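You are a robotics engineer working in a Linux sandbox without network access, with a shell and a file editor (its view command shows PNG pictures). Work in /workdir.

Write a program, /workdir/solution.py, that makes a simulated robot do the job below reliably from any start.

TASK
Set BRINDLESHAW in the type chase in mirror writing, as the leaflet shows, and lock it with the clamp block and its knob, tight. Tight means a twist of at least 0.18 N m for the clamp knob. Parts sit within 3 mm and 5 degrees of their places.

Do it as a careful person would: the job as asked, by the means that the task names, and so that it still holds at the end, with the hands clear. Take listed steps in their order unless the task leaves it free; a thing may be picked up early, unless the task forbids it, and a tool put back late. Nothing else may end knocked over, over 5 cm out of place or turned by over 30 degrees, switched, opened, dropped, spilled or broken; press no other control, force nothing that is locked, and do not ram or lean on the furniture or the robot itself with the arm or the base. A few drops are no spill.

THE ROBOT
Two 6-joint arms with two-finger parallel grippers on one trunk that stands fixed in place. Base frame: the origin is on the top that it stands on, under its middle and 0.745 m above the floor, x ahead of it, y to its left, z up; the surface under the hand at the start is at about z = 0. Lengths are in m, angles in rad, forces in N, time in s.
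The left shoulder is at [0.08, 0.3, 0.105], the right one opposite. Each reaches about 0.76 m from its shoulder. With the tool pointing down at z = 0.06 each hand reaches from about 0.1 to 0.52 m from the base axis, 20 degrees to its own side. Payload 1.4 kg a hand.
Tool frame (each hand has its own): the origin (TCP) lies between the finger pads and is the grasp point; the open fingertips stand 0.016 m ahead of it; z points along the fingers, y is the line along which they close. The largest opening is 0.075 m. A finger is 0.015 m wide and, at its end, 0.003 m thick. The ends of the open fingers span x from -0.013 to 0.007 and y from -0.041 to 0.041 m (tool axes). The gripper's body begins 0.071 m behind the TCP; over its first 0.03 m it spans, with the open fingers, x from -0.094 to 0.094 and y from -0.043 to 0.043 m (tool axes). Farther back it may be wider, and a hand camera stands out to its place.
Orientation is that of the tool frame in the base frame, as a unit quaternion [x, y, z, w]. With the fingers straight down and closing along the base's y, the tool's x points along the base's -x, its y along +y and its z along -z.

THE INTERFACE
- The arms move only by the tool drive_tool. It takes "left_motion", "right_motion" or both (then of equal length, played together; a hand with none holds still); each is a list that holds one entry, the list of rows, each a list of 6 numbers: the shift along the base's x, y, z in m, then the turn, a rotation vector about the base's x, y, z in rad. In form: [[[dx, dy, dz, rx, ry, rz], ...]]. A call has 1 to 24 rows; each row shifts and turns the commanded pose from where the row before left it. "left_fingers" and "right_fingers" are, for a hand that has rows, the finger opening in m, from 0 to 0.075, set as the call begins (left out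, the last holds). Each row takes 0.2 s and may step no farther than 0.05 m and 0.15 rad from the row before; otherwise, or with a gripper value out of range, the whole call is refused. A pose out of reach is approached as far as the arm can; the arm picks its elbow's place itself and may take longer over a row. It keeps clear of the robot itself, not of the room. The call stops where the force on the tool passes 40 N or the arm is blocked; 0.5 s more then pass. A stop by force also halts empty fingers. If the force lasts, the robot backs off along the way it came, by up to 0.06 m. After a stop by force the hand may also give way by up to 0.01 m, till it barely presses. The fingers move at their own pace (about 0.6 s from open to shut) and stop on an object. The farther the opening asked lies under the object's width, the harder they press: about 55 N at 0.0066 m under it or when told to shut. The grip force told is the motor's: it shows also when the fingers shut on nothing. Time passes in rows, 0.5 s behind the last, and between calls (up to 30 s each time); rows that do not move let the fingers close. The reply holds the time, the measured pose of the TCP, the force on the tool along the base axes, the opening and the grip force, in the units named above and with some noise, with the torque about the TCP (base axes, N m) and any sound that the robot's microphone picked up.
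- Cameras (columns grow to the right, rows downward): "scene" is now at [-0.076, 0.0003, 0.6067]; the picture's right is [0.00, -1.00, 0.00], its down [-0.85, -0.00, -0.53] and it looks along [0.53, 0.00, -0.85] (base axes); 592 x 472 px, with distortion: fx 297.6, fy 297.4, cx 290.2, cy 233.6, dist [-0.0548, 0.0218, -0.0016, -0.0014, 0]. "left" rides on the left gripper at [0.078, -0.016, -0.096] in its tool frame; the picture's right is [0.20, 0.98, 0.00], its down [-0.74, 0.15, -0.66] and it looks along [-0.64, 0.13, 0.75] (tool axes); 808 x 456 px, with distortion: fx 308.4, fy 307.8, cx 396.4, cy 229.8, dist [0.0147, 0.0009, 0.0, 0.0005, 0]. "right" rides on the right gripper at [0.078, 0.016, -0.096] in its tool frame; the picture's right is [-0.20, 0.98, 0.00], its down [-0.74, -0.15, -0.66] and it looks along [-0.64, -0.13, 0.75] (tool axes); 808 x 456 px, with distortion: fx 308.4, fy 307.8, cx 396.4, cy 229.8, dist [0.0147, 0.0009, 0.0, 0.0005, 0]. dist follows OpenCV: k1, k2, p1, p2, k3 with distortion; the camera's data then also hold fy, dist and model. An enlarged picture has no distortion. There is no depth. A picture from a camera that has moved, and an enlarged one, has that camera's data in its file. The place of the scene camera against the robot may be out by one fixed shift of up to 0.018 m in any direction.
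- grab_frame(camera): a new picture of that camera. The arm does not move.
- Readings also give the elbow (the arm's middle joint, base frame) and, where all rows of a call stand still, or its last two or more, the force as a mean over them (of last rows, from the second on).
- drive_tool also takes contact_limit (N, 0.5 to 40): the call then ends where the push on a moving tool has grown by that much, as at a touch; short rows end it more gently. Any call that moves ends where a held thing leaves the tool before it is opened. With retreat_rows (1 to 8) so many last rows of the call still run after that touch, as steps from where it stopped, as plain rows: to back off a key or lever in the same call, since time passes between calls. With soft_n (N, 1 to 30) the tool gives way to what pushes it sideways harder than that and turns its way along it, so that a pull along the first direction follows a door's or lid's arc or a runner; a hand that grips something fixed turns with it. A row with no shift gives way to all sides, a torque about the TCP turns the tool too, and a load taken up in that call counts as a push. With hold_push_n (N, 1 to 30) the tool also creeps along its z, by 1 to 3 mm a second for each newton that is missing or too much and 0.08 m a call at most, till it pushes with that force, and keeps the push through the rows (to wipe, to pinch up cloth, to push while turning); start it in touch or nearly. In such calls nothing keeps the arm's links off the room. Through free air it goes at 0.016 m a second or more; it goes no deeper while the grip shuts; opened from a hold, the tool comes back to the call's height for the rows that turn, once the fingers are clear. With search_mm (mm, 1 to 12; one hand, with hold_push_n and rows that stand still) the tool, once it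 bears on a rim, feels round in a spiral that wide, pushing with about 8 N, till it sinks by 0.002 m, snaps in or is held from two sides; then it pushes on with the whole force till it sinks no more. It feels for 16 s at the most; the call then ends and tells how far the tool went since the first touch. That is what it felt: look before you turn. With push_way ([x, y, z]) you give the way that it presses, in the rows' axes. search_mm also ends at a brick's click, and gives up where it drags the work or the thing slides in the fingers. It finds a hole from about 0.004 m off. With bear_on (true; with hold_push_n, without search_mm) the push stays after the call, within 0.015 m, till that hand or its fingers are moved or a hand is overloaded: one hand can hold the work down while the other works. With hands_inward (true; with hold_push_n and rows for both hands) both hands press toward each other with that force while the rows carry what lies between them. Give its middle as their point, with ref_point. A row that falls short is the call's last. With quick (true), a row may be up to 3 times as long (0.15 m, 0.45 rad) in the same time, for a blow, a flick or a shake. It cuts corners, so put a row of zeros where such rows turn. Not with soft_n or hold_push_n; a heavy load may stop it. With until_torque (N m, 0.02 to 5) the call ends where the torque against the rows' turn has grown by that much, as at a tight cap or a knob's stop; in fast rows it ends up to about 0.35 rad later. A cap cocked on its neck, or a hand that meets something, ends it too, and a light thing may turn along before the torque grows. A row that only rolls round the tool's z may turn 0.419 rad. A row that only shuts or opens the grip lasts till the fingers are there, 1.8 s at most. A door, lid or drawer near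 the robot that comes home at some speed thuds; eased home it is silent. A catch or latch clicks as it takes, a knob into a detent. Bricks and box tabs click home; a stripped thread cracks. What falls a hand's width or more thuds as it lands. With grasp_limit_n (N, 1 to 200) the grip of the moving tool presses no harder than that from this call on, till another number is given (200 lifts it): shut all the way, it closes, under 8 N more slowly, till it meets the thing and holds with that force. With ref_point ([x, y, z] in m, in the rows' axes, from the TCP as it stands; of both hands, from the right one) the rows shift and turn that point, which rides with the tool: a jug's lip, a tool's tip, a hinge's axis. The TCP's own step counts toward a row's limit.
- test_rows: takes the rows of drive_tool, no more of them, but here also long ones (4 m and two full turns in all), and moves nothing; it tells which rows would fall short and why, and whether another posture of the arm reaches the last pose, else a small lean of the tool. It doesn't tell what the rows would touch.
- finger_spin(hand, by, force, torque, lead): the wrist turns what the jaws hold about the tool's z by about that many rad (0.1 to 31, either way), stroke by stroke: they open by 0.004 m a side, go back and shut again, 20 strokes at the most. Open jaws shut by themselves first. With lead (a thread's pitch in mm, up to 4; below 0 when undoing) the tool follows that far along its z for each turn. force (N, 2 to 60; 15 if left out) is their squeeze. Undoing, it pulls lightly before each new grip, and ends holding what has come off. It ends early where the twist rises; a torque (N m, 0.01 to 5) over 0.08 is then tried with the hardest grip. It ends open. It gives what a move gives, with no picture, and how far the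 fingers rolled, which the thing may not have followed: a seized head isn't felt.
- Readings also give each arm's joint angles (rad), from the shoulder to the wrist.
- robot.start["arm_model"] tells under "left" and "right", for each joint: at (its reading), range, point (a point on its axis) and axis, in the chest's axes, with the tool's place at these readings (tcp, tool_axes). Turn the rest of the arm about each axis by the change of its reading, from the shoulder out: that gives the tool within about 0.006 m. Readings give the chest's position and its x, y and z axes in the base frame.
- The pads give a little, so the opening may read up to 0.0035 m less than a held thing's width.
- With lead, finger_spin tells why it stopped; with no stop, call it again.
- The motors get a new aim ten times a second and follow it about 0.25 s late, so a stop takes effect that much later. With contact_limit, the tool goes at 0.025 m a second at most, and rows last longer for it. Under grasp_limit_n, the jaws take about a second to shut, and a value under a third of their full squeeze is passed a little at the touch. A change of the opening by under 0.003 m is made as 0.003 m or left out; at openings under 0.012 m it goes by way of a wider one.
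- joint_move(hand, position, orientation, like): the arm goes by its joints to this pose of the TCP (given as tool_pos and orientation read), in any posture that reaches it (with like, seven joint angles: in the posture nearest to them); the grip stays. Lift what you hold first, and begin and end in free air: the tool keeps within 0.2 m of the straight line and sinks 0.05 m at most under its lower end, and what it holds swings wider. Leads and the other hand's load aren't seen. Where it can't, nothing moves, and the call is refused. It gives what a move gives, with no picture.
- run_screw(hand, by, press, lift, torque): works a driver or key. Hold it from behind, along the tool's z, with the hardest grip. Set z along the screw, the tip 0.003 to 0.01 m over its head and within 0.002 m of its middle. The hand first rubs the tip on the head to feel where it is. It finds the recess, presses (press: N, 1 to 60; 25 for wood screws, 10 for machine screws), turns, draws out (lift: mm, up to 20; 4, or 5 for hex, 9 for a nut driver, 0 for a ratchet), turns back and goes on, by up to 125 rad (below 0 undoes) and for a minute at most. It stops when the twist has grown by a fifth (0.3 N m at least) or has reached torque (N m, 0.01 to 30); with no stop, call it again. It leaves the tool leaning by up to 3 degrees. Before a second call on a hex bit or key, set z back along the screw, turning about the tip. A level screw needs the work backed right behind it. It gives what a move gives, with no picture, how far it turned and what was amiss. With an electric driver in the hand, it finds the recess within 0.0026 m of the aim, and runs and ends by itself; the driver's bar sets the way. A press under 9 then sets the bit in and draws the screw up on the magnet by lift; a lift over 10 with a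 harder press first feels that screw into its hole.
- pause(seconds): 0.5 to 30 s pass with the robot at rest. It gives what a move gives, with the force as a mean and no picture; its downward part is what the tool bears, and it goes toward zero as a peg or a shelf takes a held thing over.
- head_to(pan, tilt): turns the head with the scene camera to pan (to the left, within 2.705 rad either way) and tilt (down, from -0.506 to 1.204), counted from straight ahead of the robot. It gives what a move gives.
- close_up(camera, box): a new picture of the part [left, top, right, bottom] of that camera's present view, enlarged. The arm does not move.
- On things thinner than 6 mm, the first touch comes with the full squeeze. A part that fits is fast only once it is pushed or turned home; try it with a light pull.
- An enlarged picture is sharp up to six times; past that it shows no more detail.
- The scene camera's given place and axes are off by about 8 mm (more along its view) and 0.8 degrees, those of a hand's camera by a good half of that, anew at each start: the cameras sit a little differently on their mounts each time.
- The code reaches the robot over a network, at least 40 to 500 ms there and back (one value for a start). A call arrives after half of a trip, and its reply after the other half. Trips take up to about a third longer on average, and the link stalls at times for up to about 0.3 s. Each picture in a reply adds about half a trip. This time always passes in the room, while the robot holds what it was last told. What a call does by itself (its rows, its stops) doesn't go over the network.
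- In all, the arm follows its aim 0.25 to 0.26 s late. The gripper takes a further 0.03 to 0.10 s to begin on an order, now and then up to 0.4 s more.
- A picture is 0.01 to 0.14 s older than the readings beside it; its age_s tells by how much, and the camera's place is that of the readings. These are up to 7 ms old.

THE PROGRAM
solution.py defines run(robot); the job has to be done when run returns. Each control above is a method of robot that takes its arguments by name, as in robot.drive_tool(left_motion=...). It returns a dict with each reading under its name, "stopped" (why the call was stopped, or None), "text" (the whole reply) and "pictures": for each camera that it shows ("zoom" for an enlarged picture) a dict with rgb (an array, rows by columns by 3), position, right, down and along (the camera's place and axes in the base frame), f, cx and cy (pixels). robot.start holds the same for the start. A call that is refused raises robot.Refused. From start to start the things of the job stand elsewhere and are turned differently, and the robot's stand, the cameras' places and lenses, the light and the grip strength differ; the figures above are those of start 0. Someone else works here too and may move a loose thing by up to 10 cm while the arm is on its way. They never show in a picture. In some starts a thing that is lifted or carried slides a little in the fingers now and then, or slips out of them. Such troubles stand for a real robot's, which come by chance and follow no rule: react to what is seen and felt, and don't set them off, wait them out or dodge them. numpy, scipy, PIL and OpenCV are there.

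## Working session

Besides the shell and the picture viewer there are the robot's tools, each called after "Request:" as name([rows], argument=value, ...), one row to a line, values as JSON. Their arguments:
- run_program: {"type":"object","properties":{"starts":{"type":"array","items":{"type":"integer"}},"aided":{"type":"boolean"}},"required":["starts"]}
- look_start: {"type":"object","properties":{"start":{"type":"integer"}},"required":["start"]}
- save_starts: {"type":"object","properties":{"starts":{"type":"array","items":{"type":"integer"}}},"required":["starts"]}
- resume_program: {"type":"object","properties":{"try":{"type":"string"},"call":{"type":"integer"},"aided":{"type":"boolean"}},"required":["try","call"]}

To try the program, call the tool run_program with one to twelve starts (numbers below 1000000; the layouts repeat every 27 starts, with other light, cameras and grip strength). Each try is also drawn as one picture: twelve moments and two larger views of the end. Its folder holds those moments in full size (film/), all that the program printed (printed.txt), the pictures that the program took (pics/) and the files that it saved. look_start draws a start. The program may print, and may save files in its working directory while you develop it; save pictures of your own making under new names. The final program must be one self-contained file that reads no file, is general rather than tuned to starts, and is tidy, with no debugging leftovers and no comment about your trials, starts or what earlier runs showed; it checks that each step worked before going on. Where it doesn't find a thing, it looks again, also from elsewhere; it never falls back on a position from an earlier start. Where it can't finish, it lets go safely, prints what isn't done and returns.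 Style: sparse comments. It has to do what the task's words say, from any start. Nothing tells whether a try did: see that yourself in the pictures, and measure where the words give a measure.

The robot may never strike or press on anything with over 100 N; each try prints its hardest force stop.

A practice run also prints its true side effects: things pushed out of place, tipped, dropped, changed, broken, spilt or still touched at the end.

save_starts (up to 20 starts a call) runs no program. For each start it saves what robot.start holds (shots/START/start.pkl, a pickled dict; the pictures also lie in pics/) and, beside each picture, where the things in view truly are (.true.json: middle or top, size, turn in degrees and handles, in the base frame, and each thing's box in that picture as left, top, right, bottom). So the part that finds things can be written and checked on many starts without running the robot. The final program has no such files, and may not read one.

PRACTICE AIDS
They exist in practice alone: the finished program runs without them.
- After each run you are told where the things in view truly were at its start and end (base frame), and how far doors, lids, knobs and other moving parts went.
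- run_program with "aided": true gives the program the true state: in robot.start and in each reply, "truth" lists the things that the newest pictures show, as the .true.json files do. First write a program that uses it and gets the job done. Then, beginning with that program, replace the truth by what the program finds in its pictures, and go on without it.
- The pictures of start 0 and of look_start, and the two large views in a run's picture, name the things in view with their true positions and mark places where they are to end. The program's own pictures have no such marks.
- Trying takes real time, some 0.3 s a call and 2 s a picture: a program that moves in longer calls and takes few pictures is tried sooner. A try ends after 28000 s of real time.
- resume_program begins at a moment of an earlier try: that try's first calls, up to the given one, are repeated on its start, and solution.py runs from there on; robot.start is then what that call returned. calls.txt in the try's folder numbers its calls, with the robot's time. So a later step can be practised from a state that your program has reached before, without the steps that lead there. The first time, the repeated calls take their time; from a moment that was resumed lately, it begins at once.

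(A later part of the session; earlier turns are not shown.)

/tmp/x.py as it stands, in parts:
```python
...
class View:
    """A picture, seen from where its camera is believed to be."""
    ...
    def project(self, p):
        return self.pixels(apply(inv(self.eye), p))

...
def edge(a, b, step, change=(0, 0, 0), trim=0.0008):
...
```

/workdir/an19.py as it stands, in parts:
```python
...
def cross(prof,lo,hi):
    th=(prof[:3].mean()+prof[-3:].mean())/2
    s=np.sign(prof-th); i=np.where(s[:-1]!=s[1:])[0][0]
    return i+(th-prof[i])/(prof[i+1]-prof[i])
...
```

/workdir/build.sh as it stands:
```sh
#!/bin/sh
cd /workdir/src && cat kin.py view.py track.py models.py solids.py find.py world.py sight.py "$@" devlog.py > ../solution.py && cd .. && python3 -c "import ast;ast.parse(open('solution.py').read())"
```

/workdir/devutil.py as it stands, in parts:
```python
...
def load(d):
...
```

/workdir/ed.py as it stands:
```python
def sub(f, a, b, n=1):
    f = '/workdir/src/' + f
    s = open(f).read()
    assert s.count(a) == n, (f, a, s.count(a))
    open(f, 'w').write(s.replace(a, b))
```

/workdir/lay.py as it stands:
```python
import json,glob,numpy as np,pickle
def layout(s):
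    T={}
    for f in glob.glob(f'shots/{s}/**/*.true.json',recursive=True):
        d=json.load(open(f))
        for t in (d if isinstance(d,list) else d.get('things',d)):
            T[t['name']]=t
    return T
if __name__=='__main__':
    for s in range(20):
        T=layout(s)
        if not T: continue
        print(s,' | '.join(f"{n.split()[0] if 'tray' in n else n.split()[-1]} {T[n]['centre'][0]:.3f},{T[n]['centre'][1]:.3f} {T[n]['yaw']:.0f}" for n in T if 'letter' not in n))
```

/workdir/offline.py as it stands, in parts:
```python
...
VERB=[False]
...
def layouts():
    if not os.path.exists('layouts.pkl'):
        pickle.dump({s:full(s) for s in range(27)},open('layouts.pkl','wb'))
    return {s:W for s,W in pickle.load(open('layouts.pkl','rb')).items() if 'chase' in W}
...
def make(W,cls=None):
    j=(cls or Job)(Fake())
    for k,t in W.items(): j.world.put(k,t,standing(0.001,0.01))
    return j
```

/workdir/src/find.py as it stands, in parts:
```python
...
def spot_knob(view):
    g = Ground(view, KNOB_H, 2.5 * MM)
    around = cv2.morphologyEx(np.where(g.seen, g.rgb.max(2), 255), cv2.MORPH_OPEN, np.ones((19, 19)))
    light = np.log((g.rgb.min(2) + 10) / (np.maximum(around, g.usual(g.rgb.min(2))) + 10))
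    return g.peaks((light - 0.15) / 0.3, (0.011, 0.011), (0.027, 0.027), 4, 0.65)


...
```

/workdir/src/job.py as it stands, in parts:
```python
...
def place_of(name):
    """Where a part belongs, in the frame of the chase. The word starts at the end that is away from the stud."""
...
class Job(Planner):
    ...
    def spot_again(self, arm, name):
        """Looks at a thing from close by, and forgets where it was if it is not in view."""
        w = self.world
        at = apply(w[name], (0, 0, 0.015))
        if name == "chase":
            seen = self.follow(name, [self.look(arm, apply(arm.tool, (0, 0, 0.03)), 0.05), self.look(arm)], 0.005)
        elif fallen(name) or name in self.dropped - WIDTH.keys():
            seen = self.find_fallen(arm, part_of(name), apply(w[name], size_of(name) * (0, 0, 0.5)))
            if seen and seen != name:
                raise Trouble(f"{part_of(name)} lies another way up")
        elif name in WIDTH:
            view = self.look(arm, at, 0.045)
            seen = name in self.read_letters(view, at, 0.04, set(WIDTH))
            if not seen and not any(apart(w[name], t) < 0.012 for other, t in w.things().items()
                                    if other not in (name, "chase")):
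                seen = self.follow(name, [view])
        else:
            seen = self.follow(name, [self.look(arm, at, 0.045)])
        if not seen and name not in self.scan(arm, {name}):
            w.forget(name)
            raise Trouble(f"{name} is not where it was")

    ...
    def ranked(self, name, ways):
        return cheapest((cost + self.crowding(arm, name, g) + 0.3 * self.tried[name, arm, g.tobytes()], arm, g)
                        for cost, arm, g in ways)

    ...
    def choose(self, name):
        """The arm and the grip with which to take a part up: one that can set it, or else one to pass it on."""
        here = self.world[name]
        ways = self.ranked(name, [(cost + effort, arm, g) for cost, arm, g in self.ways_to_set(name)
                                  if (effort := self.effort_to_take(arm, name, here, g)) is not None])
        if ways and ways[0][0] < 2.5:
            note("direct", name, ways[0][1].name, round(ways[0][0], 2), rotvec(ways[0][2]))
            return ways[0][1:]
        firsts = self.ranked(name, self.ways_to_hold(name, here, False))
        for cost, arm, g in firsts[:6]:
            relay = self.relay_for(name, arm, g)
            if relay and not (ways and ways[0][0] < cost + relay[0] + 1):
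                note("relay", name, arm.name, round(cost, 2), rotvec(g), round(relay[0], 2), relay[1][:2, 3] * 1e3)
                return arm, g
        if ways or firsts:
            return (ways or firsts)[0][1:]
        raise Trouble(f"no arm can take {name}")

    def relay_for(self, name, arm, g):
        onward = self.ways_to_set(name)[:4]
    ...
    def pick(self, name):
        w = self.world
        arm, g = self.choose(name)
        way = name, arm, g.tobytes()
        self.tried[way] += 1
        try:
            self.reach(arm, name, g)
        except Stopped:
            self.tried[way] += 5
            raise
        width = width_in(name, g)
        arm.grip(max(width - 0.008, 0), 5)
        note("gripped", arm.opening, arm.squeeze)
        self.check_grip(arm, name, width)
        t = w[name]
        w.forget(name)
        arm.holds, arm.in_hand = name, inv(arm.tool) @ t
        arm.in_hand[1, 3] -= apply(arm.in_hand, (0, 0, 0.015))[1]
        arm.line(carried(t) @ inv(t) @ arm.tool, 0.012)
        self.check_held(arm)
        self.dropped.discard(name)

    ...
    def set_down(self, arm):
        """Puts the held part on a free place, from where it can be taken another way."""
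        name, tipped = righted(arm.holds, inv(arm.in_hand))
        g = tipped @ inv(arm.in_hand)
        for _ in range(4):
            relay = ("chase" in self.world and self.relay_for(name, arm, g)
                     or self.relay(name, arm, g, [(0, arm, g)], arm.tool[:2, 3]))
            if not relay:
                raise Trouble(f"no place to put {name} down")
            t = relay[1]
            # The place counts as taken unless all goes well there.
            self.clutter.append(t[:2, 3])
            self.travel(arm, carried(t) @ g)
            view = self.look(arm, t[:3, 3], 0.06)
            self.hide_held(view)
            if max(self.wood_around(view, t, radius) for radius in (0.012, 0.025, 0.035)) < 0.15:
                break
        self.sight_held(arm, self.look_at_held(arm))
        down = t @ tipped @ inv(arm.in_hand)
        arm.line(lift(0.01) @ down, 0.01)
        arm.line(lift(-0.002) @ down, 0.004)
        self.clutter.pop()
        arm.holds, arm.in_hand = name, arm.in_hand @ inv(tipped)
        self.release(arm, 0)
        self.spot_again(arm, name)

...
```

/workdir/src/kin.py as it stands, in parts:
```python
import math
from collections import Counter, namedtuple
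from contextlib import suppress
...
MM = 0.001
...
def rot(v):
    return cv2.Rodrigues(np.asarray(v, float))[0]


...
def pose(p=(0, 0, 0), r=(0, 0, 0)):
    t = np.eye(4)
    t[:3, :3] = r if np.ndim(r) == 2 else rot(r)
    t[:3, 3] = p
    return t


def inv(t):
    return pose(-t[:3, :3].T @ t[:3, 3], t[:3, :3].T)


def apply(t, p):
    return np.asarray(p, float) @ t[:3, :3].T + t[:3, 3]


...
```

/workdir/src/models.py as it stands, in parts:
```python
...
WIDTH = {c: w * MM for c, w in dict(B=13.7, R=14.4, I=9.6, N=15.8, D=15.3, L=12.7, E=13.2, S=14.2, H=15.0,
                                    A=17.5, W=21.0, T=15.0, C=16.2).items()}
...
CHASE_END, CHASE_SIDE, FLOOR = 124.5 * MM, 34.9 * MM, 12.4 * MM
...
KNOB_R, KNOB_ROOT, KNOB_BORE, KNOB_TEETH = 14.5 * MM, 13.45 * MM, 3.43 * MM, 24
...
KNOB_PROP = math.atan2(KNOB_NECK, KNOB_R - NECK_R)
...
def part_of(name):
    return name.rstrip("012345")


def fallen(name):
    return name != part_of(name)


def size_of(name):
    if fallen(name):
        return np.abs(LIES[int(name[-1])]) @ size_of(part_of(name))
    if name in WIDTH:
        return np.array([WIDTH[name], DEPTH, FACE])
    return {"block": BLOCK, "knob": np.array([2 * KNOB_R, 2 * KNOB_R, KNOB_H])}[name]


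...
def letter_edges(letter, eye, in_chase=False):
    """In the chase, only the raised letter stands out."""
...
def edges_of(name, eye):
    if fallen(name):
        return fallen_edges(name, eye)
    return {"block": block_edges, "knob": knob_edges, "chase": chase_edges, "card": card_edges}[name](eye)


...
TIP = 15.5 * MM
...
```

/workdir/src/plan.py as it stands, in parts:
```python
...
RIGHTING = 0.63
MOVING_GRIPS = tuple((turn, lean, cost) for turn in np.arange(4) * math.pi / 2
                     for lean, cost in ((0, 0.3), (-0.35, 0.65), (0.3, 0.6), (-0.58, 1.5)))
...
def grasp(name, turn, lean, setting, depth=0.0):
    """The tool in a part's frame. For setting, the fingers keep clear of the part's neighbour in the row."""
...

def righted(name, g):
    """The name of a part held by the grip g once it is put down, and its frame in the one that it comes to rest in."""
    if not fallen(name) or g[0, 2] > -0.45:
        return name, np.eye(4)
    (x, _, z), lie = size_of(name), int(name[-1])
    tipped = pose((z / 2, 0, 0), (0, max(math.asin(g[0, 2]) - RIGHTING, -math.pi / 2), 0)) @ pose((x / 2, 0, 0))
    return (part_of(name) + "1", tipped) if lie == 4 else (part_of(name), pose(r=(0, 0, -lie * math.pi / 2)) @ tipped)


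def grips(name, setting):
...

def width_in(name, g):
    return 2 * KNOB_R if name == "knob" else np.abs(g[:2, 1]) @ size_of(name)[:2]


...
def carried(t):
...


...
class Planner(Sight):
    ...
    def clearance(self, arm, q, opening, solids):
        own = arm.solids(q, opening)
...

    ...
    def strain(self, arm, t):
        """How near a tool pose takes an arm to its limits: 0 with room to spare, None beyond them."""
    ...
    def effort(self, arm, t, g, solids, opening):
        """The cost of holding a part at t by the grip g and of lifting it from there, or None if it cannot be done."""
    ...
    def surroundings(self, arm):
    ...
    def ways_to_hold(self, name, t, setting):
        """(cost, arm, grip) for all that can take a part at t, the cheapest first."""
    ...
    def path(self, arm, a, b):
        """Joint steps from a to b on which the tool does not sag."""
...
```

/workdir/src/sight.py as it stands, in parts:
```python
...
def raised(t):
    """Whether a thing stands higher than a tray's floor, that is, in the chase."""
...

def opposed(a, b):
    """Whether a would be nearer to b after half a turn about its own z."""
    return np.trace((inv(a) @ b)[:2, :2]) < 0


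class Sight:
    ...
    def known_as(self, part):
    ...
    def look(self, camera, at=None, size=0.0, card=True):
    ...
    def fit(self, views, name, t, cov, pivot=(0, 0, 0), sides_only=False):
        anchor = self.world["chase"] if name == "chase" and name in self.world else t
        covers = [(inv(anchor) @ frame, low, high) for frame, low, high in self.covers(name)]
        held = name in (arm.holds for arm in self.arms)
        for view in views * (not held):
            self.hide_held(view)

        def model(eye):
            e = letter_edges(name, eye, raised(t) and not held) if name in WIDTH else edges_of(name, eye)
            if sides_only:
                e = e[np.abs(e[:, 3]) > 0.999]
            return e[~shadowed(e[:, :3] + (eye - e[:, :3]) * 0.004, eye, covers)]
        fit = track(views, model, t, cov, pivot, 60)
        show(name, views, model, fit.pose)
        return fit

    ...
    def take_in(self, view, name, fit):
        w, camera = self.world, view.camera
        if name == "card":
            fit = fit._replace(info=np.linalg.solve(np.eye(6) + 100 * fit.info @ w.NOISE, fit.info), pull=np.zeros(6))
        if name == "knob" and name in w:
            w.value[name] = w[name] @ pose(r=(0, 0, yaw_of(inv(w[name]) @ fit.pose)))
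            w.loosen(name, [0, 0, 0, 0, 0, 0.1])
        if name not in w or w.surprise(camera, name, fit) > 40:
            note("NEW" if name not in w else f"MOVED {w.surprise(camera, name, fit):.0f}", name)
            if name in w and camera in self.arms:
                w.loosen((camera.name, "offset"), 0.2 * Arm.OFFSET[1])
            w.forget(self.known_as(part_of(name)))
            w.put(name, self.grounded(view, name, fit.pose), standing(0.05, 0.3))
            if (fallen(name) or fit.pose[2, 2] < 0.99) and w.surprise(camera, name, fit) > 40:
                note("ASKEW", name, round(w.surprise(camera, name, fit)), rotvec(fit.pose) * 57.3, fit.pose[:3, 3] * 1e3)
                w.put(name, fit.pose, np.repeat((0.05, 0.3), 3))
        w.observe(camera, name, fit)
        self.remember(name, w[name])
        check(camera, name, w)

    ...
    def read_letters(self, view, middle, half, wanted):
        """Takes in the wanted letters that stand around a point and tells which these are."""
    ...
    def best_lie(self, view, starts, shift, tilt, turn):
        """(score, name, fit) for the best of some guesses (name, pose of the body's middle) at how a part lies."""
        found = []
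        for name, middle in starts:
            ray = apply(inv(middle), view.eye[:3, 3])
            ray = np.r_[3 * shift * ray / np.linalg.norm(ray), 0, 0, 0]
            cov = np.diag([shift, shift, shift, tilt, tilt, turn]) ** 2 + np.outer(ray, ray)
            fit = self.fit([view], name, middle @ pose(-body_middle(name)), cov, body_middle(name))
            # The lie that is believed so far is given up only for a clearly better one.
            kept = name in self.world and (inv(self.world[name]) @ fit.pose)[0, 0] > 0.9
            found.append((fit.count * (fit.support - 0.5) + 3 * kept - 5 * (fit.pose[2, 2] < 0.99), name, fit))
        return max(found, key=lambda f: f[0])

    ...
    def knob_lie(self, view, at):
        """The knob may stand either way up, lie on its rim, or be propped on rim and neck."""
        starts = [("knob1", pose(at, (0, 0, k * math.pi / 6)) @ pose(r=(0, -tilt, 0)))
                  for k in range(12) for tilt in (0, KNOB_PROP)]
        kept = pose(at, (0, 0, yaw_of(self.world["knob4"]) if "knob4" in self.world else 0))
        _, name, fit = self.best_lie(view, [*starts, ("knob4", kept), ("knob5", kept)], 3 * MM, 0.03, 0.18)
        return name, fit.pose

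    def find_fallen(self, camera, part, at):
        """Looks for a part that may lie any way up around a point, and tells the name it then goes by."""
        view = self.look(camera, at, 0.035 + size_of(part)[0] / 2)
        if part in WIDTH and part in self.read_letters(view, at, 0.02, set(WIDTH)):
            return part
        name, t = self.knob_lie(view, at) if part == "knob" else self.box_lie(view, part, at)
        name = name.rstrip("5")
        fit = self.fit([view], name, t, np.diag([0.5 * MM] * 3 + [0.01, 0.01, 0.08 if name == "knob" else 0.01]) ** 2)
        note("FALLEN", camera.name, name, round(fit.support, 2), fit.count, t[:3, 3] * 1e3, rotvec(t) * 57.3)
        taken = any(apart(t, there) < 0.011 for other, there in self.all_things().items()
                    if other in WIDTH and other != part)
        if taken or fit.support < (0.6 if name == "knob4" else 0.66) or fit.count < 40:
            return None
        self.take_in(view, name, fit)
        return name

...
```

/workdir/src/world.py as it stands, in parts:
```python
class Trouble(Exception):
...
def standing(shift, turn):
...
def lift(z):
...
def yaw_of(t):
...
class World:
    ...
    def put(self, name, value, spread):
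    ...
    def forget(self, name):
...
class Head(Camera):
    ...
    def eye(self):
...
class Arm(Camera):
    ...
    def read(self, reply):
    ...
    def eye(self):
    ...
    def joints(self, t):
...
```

View /workdir/v/a.png

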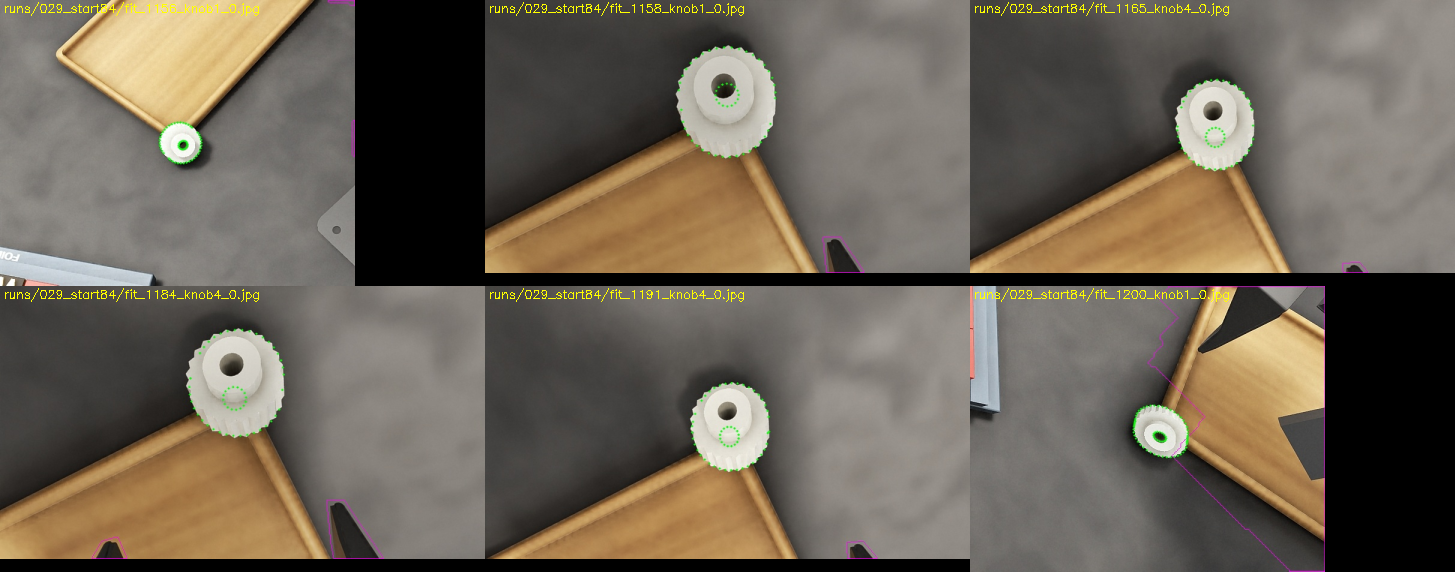

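```bash
cd /workdir; cat > an62.py <<'E'
exec(open('offline.py').read())
L=layouts()
W=dict(L[93%27]); print({k:(v[:2,3].round(3),round(math.degrees(yaw_of(v)))) for k,v in W.items() if k in('chase','card','block','knob')})
j=make({k:v for k,v in W.items() if k=='card'})
t0=time.time()
for x in np.arange(0.46,-0.12,-0.04):
    row=''
    for y in np.arange(0.52,-0.01,-0.02):
        n=0
        for yaw in (0.,0.5,1.05):
            t=pose((x,y,0),(0,0,yaw))
            ok=any(j.effort(a,t,g,j.surroundings(a),width_in('H3',g)+0.016) is not None for a in j.arms for g,c in grips('H3',False)[:16:1]) if False else bool(j.ways_to_hold('H3',t,False))
            n+=ok
        row+=' .o#'[n]
    print(f'{x:5.2f} |{row}|')
print(time.time()-t0)
t=pose((0.118,0.204,0),(0,0,-0.14))
for a in j.arms:
    for turn,lean,c in MOVING_GRIPS:
        g=grasp('H3',turn,lean,False,0.0055); q=a.joints(t@g)
        print(a.name,round(turn,2),lean,j.strain(a,t@g),j.strain(a,carried(t)@g),q,round(j.clearance(a,q,0.04,j.surroundings(a)),3))
E
timeout 560 python3 an62.py
```

```text
{'chase': (array([0.183, 0.163]), -99), 'block': (array([0.388, 0.33 ]), -108), 'knob': (array([0.305, 0.061]), 63), 'card': (array([0.548, 0.276]), -96)}
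 0.46 |#o                       ##|
 0.42 |#################...   o###|
 0.38 |###########################|
 0.34 |###########################|
 0.30 |###########################|
 0.26 |###########################|
 0.22 |###########################|
 0.18 |#########oo##o#############|
 0.14 |#######o       ############|
 0.10 |#####o.         o##########|
 0.06 |######          .######    |
 0.02 |#####o.         oo####.    |
-0.02 |#######.       o######.    |
-0.06 |#########ooooo########.    |
-0.10 |######################o    |
100.92424869537354
left 0.0 0 0.2902193806150679 0.4726964554457096 [ 1.409 -0.756  2.657  1.189  1.553 -1.882] -0.017
left 0.0 -0.35 None None [ 0.914 -0.479  2.531  1.294  1.313 -2.407] -0.011
left 0.0 0.3 0 0.4247087592451413 [ 1.97  -0.713  2.724  1.155  1.844 -1.31 ] -0.019
left 0.0 -0.58 None None [ 0.737 -0.233  2.441  1.381  1.244 -2.633] -0.002
left 1.57 0 0 0 [ 1.22  -0.455  2.536  1.009  1.553 -0.499] -0.011
left 1.57 -0.35 0 0 [ 0.909 -0.825  2.658  1.01   1.302 -0.779] -0.017
left 1.57 0.3 0 0.18952670288037954 [ 1.345 -0.119  2.4    1.088  1.662 -0.36 ] -0.01
left 1.57 -0.58 0 0 [ 0.518 -0.949  2.714  1.092  1.017 -1.138] -0.02
left 3.14 0 0 0 [ 0.802 -0.479  2.548  1.02   1.553  0.653] 0.005
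left 3.14 -0.35 0 0 [ 1.188 -0.781  2.643  1.044  1.853  1.011] -0.006
left 3.14 0.3 0 0.1730091948529937 [ 0.637 -0.156  2.43   1.082  1.414  0.469] -0.001
left 3.14 -0.58 0 0.24465350990975043 [ 1.591 -0.812  2.68   1.138  2.128  1.418] -0.016
left 4.71 0 None None [ 0.705 -0.802  2.669  1.222  1.553  2.127] -0.023
left 4.71 -0.35 None None [ 1.133 -0.452  2.521  1.316  1.744  2.584] -0.017
left 4.71 0.3 0 0.5654747294809974 [ 0.063 -0.855  2.759  1.211  1.254  1.481] -0.032
left 4.71 -0.58 None None [ 1.269 -0.196  2.418  1.4    1.794  2.757] 0.002
right 0.0 0 None None [ 1.549  1.234  0.231  1.623  1.553 -1.461] -0.014
right 0.0 -0.35 None None [ 1.426  1.221  0.231  1.642  1.203 -1.585] -0.011
right 0.0 0.3 None None [ 1.645  1.278  0.231  1.643  1.847 -1.356] -0.011
right 0.0 -0.58 None None [ 1.348  1.24   0.231  1.678  0.976 -1.68 ] 0.009
right 1.57 0 None None [ 1.467  0.809  1.04   1.241  1.553 -3.114] -0.015
right 1.57 -0.35 None None [ 1.464  1.255  0.231  1.952  1.545 -3.119] -0.014
right 1.57 0.3 None None [ 1.471  0.526  1.605  0.659  1.563 -3.112] -0.0
right 1.57 -0.58 None None [ 1.462  1.308  0.231  2.13   1.541 -3.123] 0.003
right 3.14 0 None None [1.38  1.19  0.32  1.579 1.553 1.512] 0.001
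right 3.14 -0.35 None None [1.504 1.222 0.231 1.659 1.903 1.639] 0.002
right 3.14 0.3 None None [1.283 1.274 0.231 1.632 1.257 1.407] 0.002
right 3.14 -0.58 None None [1.581 1.244 0.231 1.707 2.127 1.74 ] -0.004
right 4.71 0 None None [1.463 1.257 0.231 1.6   1.553 0.023] -0.001
right 4.71 -0.35 0 0.29219275313444226 [1.466 0.797 1.052 0.89  1.562 0.025] -0.006
right 4.71 0.3 None None [1.461 1.328 0.231 1.83  1.547 0.021] 0.007
right 4.71 -0.58 0 0 [1.468 0.57  1.497 0.442 1.569 0.024] 0.005
```

```bash
cd /workdir; cat src/view.py; ls runs/029_start84/pics | grep -E "^11(5[6-9]|6[0-5]|8[2-4]|91)" ; cat runs/029_start84/pics/1158_zoom.json 2>/dev/null | head -c 700; cat ed.py; cat src/e12.py
```

```text
class View:
    """A picture, seen from where its camera is believed to be."""

    def __init__(self, pic, camera):
        self.camera = camera
        self.rgb = np.asarray(pic["rgb"], np.float32)
        self.root = np.sqrt(self.rgb + 8)
        self.h, self.w = self.rgb.shape[:2]
        self.f = np.array([pic["f"], pic.get("fy", pic["f"])])
        self.c = np.array([pic["cx"], pic["cy"]])
        self.dist = np.array(pic.get("dist", np.zeros(5)), float)
        self.hidden = np.zeros((self.h, self.w), np.float32)

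    @property
    def eye(self):
        return self.camera.eye

    def pixels(self, p):
        z = np.maximum(p[..., 2], 1e-3)
        x, y = p[..., 0] / z, p[..., 1] / z
        k1, k2, p1, p2 = self.dist[:4]
        r = np.minimum(x * x + y * y, 4.0)
        g = 1 + k1 * r + k2 * r * r
        return np.stack([x * g + 2 * p1 * x * y + p2 * (r + 2 * x * x),
                         y * g + p1 * (r + 2 * y * y) + 2 * p2 * x * y], -1) * self.f + self.c

    def project(self, p):
        return self.pixels(apply(inv(self.eye), p))

    def on_level(self, uv, z):
        k = np.array([[self.f[0], 0, self.c[0]], [0, self.f[1], self.c[1]], [0, 0, 1]])
        xy = cv2.undistortPoints(np.asarray(uv, float).reshape(-1, 1, 2), k, self.dist).reshape(-1, 2)
        eye = self.eye
        d = np.column_stack([xy, np.ones(len(xy))]) @ eye[:3, :3].T
        return eye[:3, 3] + d * ((z - eye[2, 3]) / np.minimum(d[:, 2], -1e-3))[:, None]

    def inside(self, uv, margin=0.0):
        u, v = uv[..., 0], uv[..., 1]
        return (u > margin) & (u < self.w - 1 - margin) & (v > margin) & (v < self.h - 1 - margin)

    def sample(self, uv, image):
        uv = np.clip(uv, -1e4, 1e4).astype(np.float32)
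        return cv2.remap(image, uv[..., 0], uv[..., 1], cv2.INTER_LINEAR)

    def colours(self, points, blur=0.0):
        """The colours at a grid of points in the room, and which of them are in view."""
        uv = self.project(points)
        rgb = cv2.GaussianBlur(self.rgb, (0, 0), blur) if blur > 0.5 else self.rgb
        return self.sample(uv, rgb), self.inside(uv, 1) & (self.sample(uv, self.hidden) < 0.5)

    def hide(self, solids):
        uv = np.stack(np.meshgrid(np.arange(2, self.w, 5), np.arange(2, self.h, 5)), -1)
        hit = shadowed(self.on_level(uv, 0.02), self.eye[:3, 3], solids).reshape(uv.shape[:2])
        self.hidden = np.maximum(self.hidden, cv2.resize(hit.astype(np.float32), (self.w, self.h)))
1158_zoom.json
1158_zoom.png
1159_left.json
1159_left.png
1160_zoom.json
1160_zoom.png
1164_zoom.json
1164_zoom.png
1165_left.json
1165_left.png
1184_zoom.json
1184_zoom.png
1191_zoom.json
1191_zoom.png
{"position": [0.2194, 0.0101, 0.1665], "right": [0.6907, -0.7228, 0.0196], "down": [-0.4467, -0.4053, 0.7976], "along": [-0.5686, -0.5597, -0.6029], "f": 698.9, "cx": 404.0, "cy": 332.2, "age_s": 0.031}def sub(f, a, b, n=1):
    f = '/workdir/src/' + f
    s = open(f).read()
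    assert s.count(a) == n, (f, a, s.count(a))
    open(f, 'w').write(s.replace(a, b))


PARTS = ("block", "knob")
_rng = np.random.default_rng()
_todo = {"block", "knob"}
_pick = Job.pick


def _dropping(self, name):
    _pick(self, name)
    if name in _todo:
        _todo.discard(name)
        arm = next(a for a in self.arms if a.holds)
        at = apply(arm.tool @ arm.in_hand, (0, 0, 0.012))
        for k in range(30):
            a = _rng.uniform(0, 2 * math.pi)
            tilt = _rng.uniform(0.25, 0.6) * np.array([math.cos(a), math.sin(a), 0]) * (1 - k / 40)
            t = pose(at, tilt) @ pose(-at) @ arm.tool
            if self.can_reach(arm, t, 0.02):
                break
        before = arm.tool
        note("DROPPING", name, tilt * 57.3)
        arm.drive(arm.straight(t, 0.01))
        arm.grip(arm.opening + 0.012)
        arm.drive(arm.straight(lift(0.01) @ before, 0.01))
        raise Stopped("test drop")


Job.pick = _dropping
```

```bash
cd /workdir; cp -r src src_v8; cat > /tmp/e.py <<'E'
import sys; sys.path.insert(0,'/workdir')
from ed import sub
sub('kin.py','import math\nfrom collections','''"""Sets BRINDLESHAW in the type chase and locks it with the clamp block and its knob.

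Things are found by colour and then fitted by their edges. One belief holds their poses together with the errors of the
arms and the head, and every move is corrected by what the hand's camera sees.
"""
import math
from collections''')
sub('sight.py','''def opposed(a, b):''','''def askew(t):
    return t[2, 2] < 0.96


def opposed(a, b):''')
sub('sight.py','''            e = letter_edges(name, eye, raised(t) and not held) if name in WIDTH else edges_of(name, eye)
''','''            e = letter_edges(name, eye, in_chase) if name in WIDTH else edges_of(name, eye)
''')
sub('sight.py','''        held = name in (arm.holds for arm in self.arms)
''','''        held = name in (arm.holds for arm in self.arms)
        in_chase = raised(t) and not held and not askew(t)
''')
sub('sight.py','''                w.put(name, fit.pose, np.repeat((0.05, 0.3), 3))
''','''                if camera is self.head:
                    return
                w.put(name, fit.pose, np.repeat((0.05, 0.3), 3))
''')
sub('sight.py','''        """The knob may stand either way up, lie on its rim, or be propped on rim and neck."""
        starts = [("knob1", pose(at, (0, 0, k * math.pi / 6)) @ pose(r=(0, -tilt, 0)))
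                  for k in range(12) for tilt in (0, KNOB_PROP)]
''','''        """The knob may stand either way up, lie on its rim, or lean on its neck or on something else."""
        starts = [(name, pose(at, (0, 0, k * math.pi / 6)) @ pose(r=(0, -tilt, 0))) for k in range(12)
                  for name, tilt in (("knob1", 0), ("knob1", KNOB_PROP), ("knob4", 0.4), ("knob5", 0.4))]
''')
sub('sight.py','''        view = self.look(camera, at, 0.035 + size_of(part)[0] / 2)
        if part in WIDTH and part in self.read_letters(view, at, 0.02, set(WIDTH)):
''','''        view, known = self.look(camera, at, 0.035 + size_of(part)[0] / 2), self.known_as(part)
        may_stand = part in WIDTH and not (known and askew(self.world[known]))
        if may_stand and part in self.read_letters(view, at, 0.02, set(WIDTH)):
''')
sub('plan.py','''def righted(name, g):
    """The name of a part held by the grip g once it is put down, and its frame in the one that it comes to rest in."""
    if not fallen(name) or g[0, 2] > -0.45:
        return name, np.eye(4)
    (x, _, z), lie = size_of(name), int(name[-1])
    tipped = pose((z / 2, 0, 0), (0, max(math.asin(g[0, 2]) - RIGHTING, -math.pi / 2), 0)) @ pose((x / 2, 0, 0))
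    return (part_of(name) + "1", tipped) if lie == 4 else (part_of(name), pose(r=(0, 0, -lie * math.pi / 2)) @ tipped)
''','''def put_down(name, g):
    """The name of a part held by the grip g once it is put down, and the tool in the frame that it comes to rest in."""
    size, square = size_of(name), abs(g[2, 1]) < 0.3
    if square and fallen(name) and g[0, 2] < -0.45:
        tip, lie = max(math.asin(g[0, 2]) - RIGHTING, -math.pi / 2), int(name[-1])
        g = pose((size[2] / 2, 0, 0), (0, tip, 0)) @ pose((size[0] / 2, 0, 0)) @ g
        return (part_of(name) + "1", g) if lie == 4 else (part_of(name), pose(r=(0, 0, -lie * math.pi / 2)) @ g)
    if square and g[2, 2] < -math.cos(RIGHTING):
        return name, g
    upright = rot(np.cross((0, 0, 1), g[:3, 2]) / np.sinc(math.acos(-g[2, 2]) / math.pi))
    return name, pose((0, 0, np.abs(upright[2]) @ size / 2), upright) @ lift(-size[2] / 2) @ g
''')
sub('plan.py','''def width_in(name, g):
    return 2 * KNOB_R if name == "knob" else np.abs(g[:2, 1]) @ size_of(name)[:2]
''','''def edge_grips(name, t):
    """Grips from above for a letter or the block that has come to rest on an edge."""
    heading = round(math.atan2(t[2, 1], t[2, 0]) / (math.pi / 2)) * math.pi / 2
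    middle = pose(size_of(name) * (0, 0, 0.5), rot((0, 0, heading)) @ rot((0, 0.72, 0)))
    found = [(middle @ pose(r=rot((0, 0, turn)) @ rot((math.pi, 0, 0)) @ rot((0, lean, 0))) @ lift(depth - TIP),
              cost + more) for turn, lean, cost in MOVING_GRIPS
             for depth, more in ((3 * MM, 0.3), (-8 * MM, 1.5 + 10 * abs(math.sin(turn))))]
    return [(g, cost) for g, cost in found if width_in(name, g) < 0.04]


def width_in(name, g):
    return 2 * KNOB_R if name == "knob" else np.abs(g[:3, 1]) @ (size_of(name) - (0, 0, 2 * MM))
''')
sub('plan.py','''        found = []
        for arm in self.arms:
            solids = self.surroundings(arm)
            for g, cost in grips(name, setting):
''','''        found, on_edge = [], t[2, 2] < 0.9 and part_of(name) != "knob"
        for arm in self.arms:
            solids = self.surroundings(arm)
            for g, cost in grips(name, setting) + edge_grips(name, t) * on_edge:
''')
sub('job.py','''        elif fallen(name) or name in self.dropped - WIDTH.keys():''','''        elif fallen(name) or askew(w[name]) or name in self.dropped - WIDTH.keys():''')
sub('job.py','''            relay = self.relay_for(name, arm, g)
            if relay and not''','''            relay = self.relay_for(arm, *put_down(name, g))
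            if relay and not''')
sub('job.py','''        raise Trouble(f"no arm can take {name}")

    def relay_for(self, name, arm, g):''','''        self.world.forget(name)
        raise Trouble(f"no arm can take {name}")

    def relay_for(self, arm, name, g):''')
sub('job.py','''        name, tipped = righted(arm.holds, inv(arm.in_hand))
        g = tipped @ inv(arm.in_hand)
''','''        name, g = put_down(arm.holds, inv(arm.in_hand))
        tipped = g @ arm.in_hand
''')
sub('job.py','self.relay_for(name, arm, g)\n                     or','self.relay_for(arm, name, g)\n                     or')
sub('job.py','apply(arm.in_hand, (0, 0, 0.015))[1]','apply(arm.in_hand, size_of(name) * (0, 0, 0.5))[1]')
E
python3 /tmp/e.py; grep -n "righted" src/*.py | grep -v "^src/e[0-9]"
cat > an63.py <<'E'
exec(open('offline.py').read())
L=layouts()
for s in (0,7,18,12):
  W=dict(L[s]); 
  for name,roll,gap in (('R0',0.7,0.008),('L',-0.7,0.0005),('A1',0.75,0.0005),('block0' if 0 else 'block',0.7,0.002)):
    j=make({k:v for k,v in W.items() if k in('card','chase')})
    j.row={c:place_of(c) for c in 'BRIND' if c!=name[0]}
    size=size_of(name); yaw=math.pi/2 if name=='R0' else 0
    half=(size[1] if yaw else size[0])/2
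    x=place_of('D')[0,3]-WIDTH['D']/2-gap-half
    t=W['chase']@pose((x,0,FLOOR+0.016),(roll,0,0))@pose(r=(0,0,yaw))@lift(-size[2]/2)
    j.world.put(name,t,standing(0.001,0.01))
    t0=time.time(); VERB[0]=True
    f=j.ranked(name,j.ways_to_hold(name,t,False))
    print(s,name,[(round(c,1),a.name[0],round(width_in(name,g)*1e3),round((t@g)[2,2],2),round(apply(t@g,(0,0,TIP))[2]*1e3)) for c,a,g in f[:4]])
    arm,g=j.choose(name)
    n2,g2=put_down(name,g); print('   ',round(width_in(name,g)*1e3,1),n2,g2[:3,2],apply(g2,(0,0,TIP))*1e3,round(time.time()-t0,1))
E
python3 an63.py
```

```text
0 R0 [(np.float64(0.7), 'l', 26, np.float64(-1.0), 25), (np.float64(1.2), 'r', 26, np.float64(-1.0), 25), (np.float64(2.1), 'l', 26, np.float64(-0.96), 26), (np.float64(2.7), 'l', 26, np.float64(-0.94), 26)]
    relay R0 left 0.68 [-1.803 -1.803  0.679] 0.08 [240. -40.]
    25.9 R0 [-0. -0. -1.] [-0.    -0.    10.194] 0.6
0 L [(np.float64(0.7), 'l', 30, np.float64(-1.0), 25), (np.float64(0.9), 'r', 30, np.float64(-1.0), 25), (np.float64(2.1), 'l', 30, np.float64(-0.96), 26), (np.float64(2.6), 'r', 30, np.float64(-0.94), 26)]Traceback (most recent call last):
  File "/workdir/an63.py", line 16, in <module>
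    arm,g=j.choose(name)
          ~~~~~~~~^^^^^^
  File "src/job.py", line 164, in choose
    ways = self.ranked(name, [(cost + effort, arm, g) for cost, arm, g in self.ways_to_set(name)
                                                                          ~~~~~~~~~~~~~~~~^^^^^^
  File "src/job.py", line 148, in ways_to_set
    return self.ways_to_hold(name, self.goal(name), True)
           ~~~~~~~~~~~~~~~~~^^^^^^^^^^^^^^^^^^^^^^^^^^^^^
  File "src/plan.py", line 165, in ways_to_hold
    for g, cost in grips(name, setting) + edge_grips(name, t) * on_edge:
                                          ~~~~~~~~~~~~~~~~~~~~^~~~~~~~~
TypeError: can't multiply sequence by non-int of type 'numpy.bool'
```

```bash
cd /workdir; cat > /tmp/e.py <<'E'
import sys; sys.path.insert(0,'/workdir')
from ed import sub
sub('plan.py','''        found, on_edge = [], t[2, 2] < 0.9 and part_of(name) != "knob"
        for arm in self.arms:
            solids = self.surroundings(arm)
            for g, cost in grips(name, setting) + edge_grips(name, t) * on_edge:
''','''        found, choices = [], grips(name, setting)
        if t[2, 2] < 0.9 and part_of(name) != "knob":
            choices += edge_grips(name, t)
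        for arm in self.arms:
            solids = self.surroundings(arm)
            for g, cost in choices:
''')
E
python3 /tmp/e.py; sed -i 's/(round(c,1),a.name\[0\]/(round(float(c),1),a.name[0]/; s/round((t@g)\[2,2\],2)/round(float((t@g)[2,2]),2)/' an63.py; python3 an63.py
cat > an64.py <<'E'
exec(open('offline.py').read())
from PIL import Image
class Cam:
    name='x'
j=make({})
for f in sys.argv[1:]:
    d=json.load(open(f+'.json')); d['rgb']=np.array(Image.open(f+'.png').convert('RGB'))
    c=Cam(); u,_,v=np.linalg.svd(np.column_stack([d['right'],d['down'],d['along']])); c.eye=pose(d['position'],u@v)
    view=View(d,c)
    sp=spot_knob(view)
    if not sp: print(f,'none'); continue
    at=apply(sp[0][1],(0,0,0.015))
    t0=time.time(); name,t=j.knob_lie(view,at)
    fit=j.fit([view],name.rstrip('5'),t,np.diag([0.5*MM]*3+[0.01]*3)**2)
    print(f,name,t[:3,3]*1e3,round(math.degrees(math.acos(t[2,2]))),round(fit.support,2),fit.count,round(time.time()-t0,1))
E
python3 an64.py $(ls runs/029_start84/pics/1{15[0-9],1[6-9][0-9],2[0-2][0-9]}_zoom.png 2>/dev/null | sed 's/.png//')
```

```text
0 R0 [(0.7, 'l', 26, -1.0, 25), (1.2, 'r', 26, -1.0, 25), (2.1, 'l', 26, -0.96, 26), (2.7, 'l', 26, -0.94, 26)]
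    relay R0 left 0.68 [-1.803 -1.803  0.679] 0.08 [240. -40.]
    25.9 R0 [-0. -0. -1.] [-0.    -0.    10.194] 0.6
0 L [(0.7, 'l', 30, -1.0, 25), (0.9, 'r', 30, -1.0, 25), (2.1, 'l', 30, -0.96, 26), (2.6, 'r', 30, -0.94, 26)]
    relay L left 0.68 [-0.    -2.94  -1.107] 0.35 [140.  40.]
    30.0 L [-0.  0. -1.] [-0.     0.    12.795] 0.6
0 A1 [(0.7, 'l', 26, -1.0, 25), (0.9, 'r', 26, -1.0, 25), (2.4, 'l', 26, -0.95, 26), (2.9, 'r', 26, -0.94, 26)]
    relay A1 left 0.72 [ 0.     2.94  -1.107] 0.08 [260. 180.]
    25.7 A1 [-0. -0. -1.] [-0.    -0.    10.664] 0.6
0 block [(0.7, 'l', 28, -1.0, 25), (1.6, 'r', 28, -1.0, 25), (1.9, 'l', 28, -0.96, 26), (2.6, 'r', 28, -0.94, 26)]
    relay block left 0.68 [ 0.     2.94  -1.107] 1.99 [300. 140.]
    28.1 block [-0. -0. -1.] [ 0.    -0.    11.705] 0.4
7 R0 [(0.7, 'l', 26, -1.0, 25), (1.8, 'l', 26, -0.96, 26), (1.9, 'l', 26, -0.96, 26), (2.7, 'l', 26, -0.94, 26)]
    relay R0 left 0.68 [-1.803 -1.803  0.679] 0.08 [260.  40.]
    25.9 R0 [-0. -0. -1.] [-0.    -0.    10.194] 0.5
7 L [(0.7, 'l', 30, -1.0, 25), (1.7, 'l', 30, -0.96, 26), (2.1, 'l', 30, -0.96, 26), (2.6, 'l', 30, -0.94, 26)]
    relay L left 0.68 [-0.    -2.94  -1.107] 0.67 [320. 180.]
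    30.0 L [-0.  0. -1.] [-0.     0.    12.795] 0.4
7 A1 [(0.7, 'l', 26, -1.0, 25), (2.1, 'l', 26, -0.95, 26), (2.4, 'l', 26, -0.95, 26), (2.9, 'l', 26, -0.94, 26)]
    relay A1 left 0.72 [ 0.     2.94  -1.107] 0.08 [320. 220.]
    25.7 A1 [-0. -0. -1.] [-0.    -0.    10.664] 0.4
7 block [(0.7, 'l', 28, -1.0, 25), (1.7, 'l', 28, -0.96, 26), (1.7, 'l', 28, -0.96, 26), (2.6, 'l', 28, -0.94, 26)]
    relay block left 0.68 [ 0.     2.94  -1.107] 0.13 [340. 220.]
    28.1 block [-0. -0. -1.] [ 0.    -0.    11.705] 0.3
18 R0 [(0.7, 'r', 26, -1.0, 25), (0.7, 'r', 26, -1.0, 25), (1.8, 'r', 26, -0.96, 26), (1.8, 'r', 26, -0.96, 26)]
    relay R0 right 0.68 [-1.803 -1.803  0.679] 0.39 [140. -80.]
    25.9 R0 [-0. -0. -1.] [-0.    -0.    10.194] 4.3
18 L [(0.7, 'r', 30, -1.0, 25), (0.7, 'r', 30, -1.0, 25), (1.7, 'r', 30, -0.96, 26), (1.7, 'r', 30, -0.96, 26)]
    relay L right 0.68 [-2.422 -0.     0.   ] 0.13 [160. -80.]
    30.0 L [-0.  0. -1.] [-0.     0.    12.795] 0.9
18 A1 [(0.7, 'r', 26, -1.0, 25), (0.7, 'r', 26, -1.0, 25), (2.1, 'r', 26, -0.95, 26), (2.1, 'r', 26, -0.95, 26)]
    relay A1 right 0.72 [ 2.422 -0.     0.   ] 0.5 [160. -60.]
    25.7 A1 [-0. -0. -1.] [ 0.     0.    10.664] 3.9
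18 block [(0.7, 'r', 28, -1.0, 25), (0.7, 'r', 28, -1.0, 25), (1.7, 'r', 28, -0.96, 26), (1.7, 'r', 28, -0.96, 26)]
    relay block right 0.68 [ 0.     2.94  -1.107] 0.28 [160. -40.]
    28.1 block [-0. -0. -1.] [ 0.    -0.    11.705] 0.6
12 R0 [(0.7, 'l', 26, -1.0, 25), (1.8, 'l', 26, -0.96, 26), (2.2, 'l', 26, -0.96, 26), (2.7, 'l', 26, -0.94, 26)]
    relay R0 left 0.68 [-1.803 -1.803  0.679] 0.09 [240.  20.]
    25.9 R0 [-0. -0. -1.] [-0.    -0.    10.194] 0.7
12 L [(0.7, 'l', 30, -1.0, 25), (1.7, 'l', 30, -0.96, 26), (2.4, 'l', 30, -0.96, 26), (2.6, 'r', 30, -0.94, 26)]
    relay L left 0.68 [-0.    -2.94  -1.107] 0.44 [100. 120.]
    30.0 L [-0.  0. -1.] [-0.     0.    12.795] 0.6
12 A1 [(0.7, 'l', 26, -1.0, 25), (2.1, 'l', 26, -0.95, 26), (2.7, 'l', 26, -0.95, 26), (2.9, 'r', 26, -0.94, 26)]
    relay A1 left 0.72 [ 0.     2.94  -1.107] 0.09 [260. 140.]
    25.7 A1 [-0. -0. -1.] [-0.    -0.    10.664] 0.6
12 block [(0.7, 'l', 28, -1.0, 25), (1.7, 'l', 28, -0.96, 26), (1.8, 'l', 28, -0.96, 26), (2.6, 'l', 28, -0.94, 26)]
    relay block left 0.68 [ 0.     2.94  -1.107] 0.28 [300. 240.]
    28.1 block [-0. -0. -1.] [ 0.    -0.    11.705] 0.3
runs/029_start84/pics/1150_zoom none
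runs/029_start84/pics/1154_zoom knob1 [323.109   1.915  -0.584] 1 0.42 59 2.7
runs/029_start84/pics/1158_zoom none
runs/029_start84/pics/1160_zoom none
runs/029_start84/pics/1164_zoom none
runs/029_start84/pics/1167_zoom none
runs/029_start84/pics/1175_zoom none
runs/029_start84/pics/1181_zoom knob5 [ -24.18  -130.565    8.157] 3 0.95 82 3.3
runs/029_start84/pics/1184_zoom knob5 [ -22.802 -131.526    9.23 ] 4 0.97 82 4.4
runs/029_start84/pics/1188_zoom knob1 [ -65.941 -129.312   -7.448] 2 0.35 59 3.8
runs/029_start84/pics/1191_zoom knob1 [147.891   9.279   8.545] 0 0.45 68 2.9
runs/029_start84/pics/1193_zoom knob1 [155.724  13.561   2.478] 1 0.42 67 3.6
runs/029_start84/pics/1211_zoom none
runs/029_start84/pics/1217_zoom knob1 [ 217.221 -185.183  -27.577] 43 0.7 58 2.4
runs/029_start84/pics/1219_zoom knob4 [ 205.305 -170.196    7.845] 1 0.41 55 3.8
runs/029_start84/pics/1226_zoom knob4 [ 205.338 -170.123    9.107] 1 0.44 54 2.6
```

```bash
cd /workdir; cat > an65.py <<'E'
exec(open('offline.py').read())
from PIL import Image
class Cam:
    name='x'
j=make({}); ims=[]
for f in sys.argv[1:]:
    d=json.load(open(f+'.json')); d['rgb']=np.array(Image.open(f+'.png').convert('RGB'))
    c=Cam(); u,_,v=np.linalg.svd(np.column_stack([d['right'],d['down'],d['along']])); c.eye=pose(d['position'],u@v)
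    view=View(d,c)
    sp=spot_knob(view); at=apply(sp[0][1],(0,0,0.015))
    res=[]
    for k in range(12):
        s,name,fit=j.best_lie(view,[('knob4',pose(at,(0,0,k*math.pi/6))@pose(r=(0,-0.4,0)))],3*MM,0.03,0.18)
        res.append((s,k,fit)); print(k,round(s,1),round(fit.support,2),fit.count,round(math.degrees(math.acos(fit.pose[2,2]))),fit.pose[:3,3]*1e3)
    for s,k,fit in sorted(res,key=lambda r:-r[0])[:2]:
        im=np.ascontiguousarray(d['rgb'][:,:,::-1]); e=edges_of('knob4',apply(inv(fit.pose),c.eye[:3,3]))
        for u in view.project(apply(fit.pose,e[:,:3])): cv2.circle(im,tuple(np.round(u).astype(int).tolist()),2,(0,255,0),-1)
        m=view.project(at).astype(int); ims.append(cv2.resize(im[max(m[1]-130,0):m[1]+130,m[0]-130:m[0]+130],(400,400)))
cv2.imwrite('v/a.png',np.hstack(ims))
E
python3 an65.py runs/029_start84/pics/12{19,26}_zoom
```

```text
0 -10.2 0.41 56 22 [ 205.173 -168.772   13.863]
1 -11.8 0.38 55 24 [ 208.135 -169.202    5.166]
2 -11.1 0.39 56 24 [ 206.894 -168.696    5.92 ]
3 -14.2 0.36 68 23 [ 205.291 -168.061    8.48 ]
4 -15.4 0.35 70 19 [ 202.323 -168.837   13.743]
5 -15.8 0.35 74 22 [ 200.706 -168.976   15.308]
6 -15.2 0.36 72 20 [ 201.222 -169.439   14.667]
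7 -13.4 0.38 72 23 [ 201.92  -171.141   12.065]
8 -11.0 0.41 68 22 [ 203.824 -172.168    9.18 ]
9 -8.3 0.44 55 20 [ 205.527 -173.004    7.029]
10 -12.0 0.37 54 18 [ 206.043 -172.439    8.619]
11 -10.3 0.41 57 24 [ 205.117 -171.548   14.207]
0 -6.2 0.48 56 26 [ 206.759 -169.995   14.294]
1 -11.1 0.39 54 23 [ 208.438 -169.346    3.691]
2 -9.9 0.41 54 22 [ 207.933 -168.577    5.135]
3 -11.4 0.41 68 24 [ 204.551 -168.041   11.284]
4 -12.6 0.39 68 21 [ 202.945 -168.263   13.84 ]
5 -13.1 0.39 71 24 [ 201.434 -169.127   15.47 ]
6 -15.0 0.36 71 22 [ 201.868 -169.842   14.488]
7 -15.3 0.35 68 21 [ 203.674 -171.418    9.28 ]
8 -10.4 0.42 68 20 [ 204.611 -171.843    9.422]
9 -12.1 0.37 56 24 [ 206.236 -173.223    7.44 ]
10 -12.6 0.36 55 19 [ 206.784 -172.777    7.928]
11 -7.5 0.46 56 20 [ 204.54  -170.644   16.958]
```

View /workdir/v/a.png

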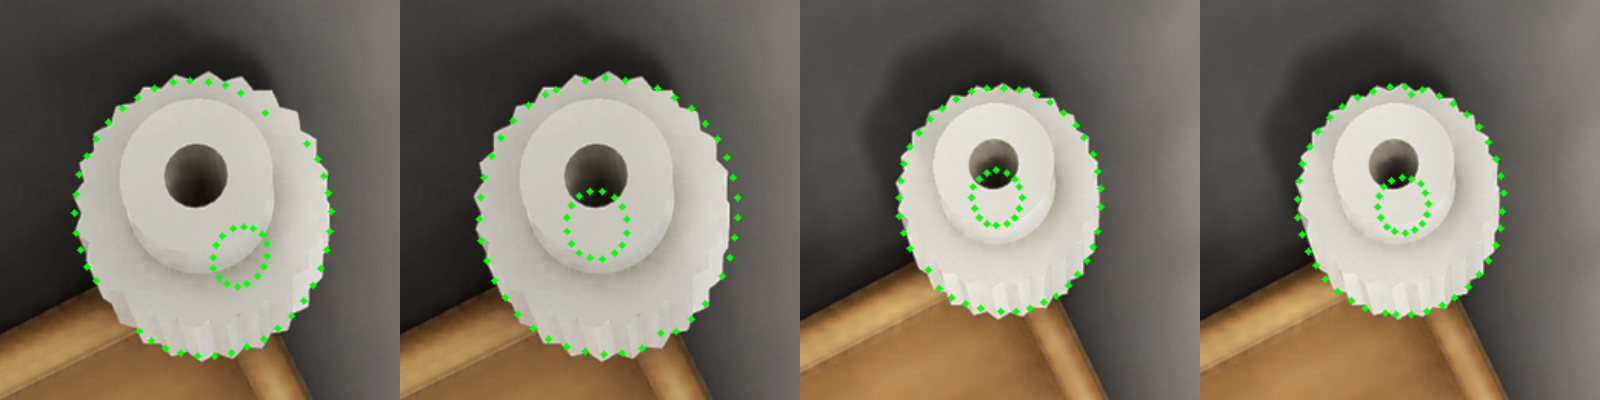

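```bash
cd /workdir; cat > /tmp/e.py <<'E'
import sys; sys.path.insert(0,'/workdir')
from ed import sub
sub('sight.py','''        starts = [(name, pose(at, (0, 0, k * math.pi / 6)) @ pose(r=(0, -tilt, 0))) for k in range(12)
                  for name, tilt in (("knob1", 0), ("knob1", KNOB_PROP), ("knob4", 0.4), ("knob5", 0.4))]
''','''        tilts = ("knob1", 0), ("knob1", KNOB_PROP), ("knob1", -0.45), ("knob4", 0.45), ("knob5", 0.45)
        starts = [(name, pose(at, (0, 0, k * math.pi / 6)) @ pose(r=(0, -tilt, 0)))
                  for k in range(12) for name, tilt in tilts]
''')
E
python3 /tmp/e.py; python3 an64.py runs/029_start84/pics/12{17,19,26}_zoom $(ls runs/029_start84/pics/12{3,4,5,6}[0-9]_zoom.png | sed 's/.png//'); sed -i "s/('knob4',pose(at,(0,0,k\*math.pi\/6))@pose(r=(0,-0.4,0)))/('knob1',pose(at,(0,0,k*math.pi\/6))@pose(r=(0,0.45,0)))/; s/edges_of('knob4'/edges_of('knob1'/" an65.py;  python3 an65.py runs/029_start84/pics/12{19,26}_zoom | sort -k2 -n -r | head -5
```

```text
runs/029_start84/pics/1217_zoom knob4 [ 218.743 -182.823   -5.169] 23 0.71 56 2.2
runs/029_start84/pics/1219_zoom knob4 [ 205.305 -170.196    7.845] 1 0.41 55 4.6
runs/029_start84/pics/1226_zoom knob4 [ 205.338 -170.123    9.107] 1 0.44 54 3.0
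runs/029_start84/pics/1235_zoom knob1 [ 200.846 -172.2    -34.876] 45 0.67 58 3.1
runs/029_start84/pics/1243_zoom knob4 [ 219.282 -183.048   -6.101] 23 0.72 56 3.0
runs/029_start84/pics/1245_zoom knob4 [ 204.305 -170.377    8.973] 2 0.45 55 3.9
runs/029_start84/pics/1252_zoom knob4 [ 204.499 -170.852    8.709] 2 0.48 54 4.0
runs/029_start84/pics/1261_zoom knob1 [ 201.066 -172.396  -35.54 ] 45 0.66 58 2.4
2 -9.8 0.44 76 30 [ 197.906 -177.676   11.545]
0 -10.7 0.42 70 28 [ 193.885 -169.317    8.87 ]
3 -10.9 0.4 59 26 [ 207.646 -180.514    1.4  ]
9 -11.4 0.42 77 26 [ 201.985 -160.899   10.916]
4 -11.7 0.39 59 29 [ 206.998 -178.886    9.994]
```

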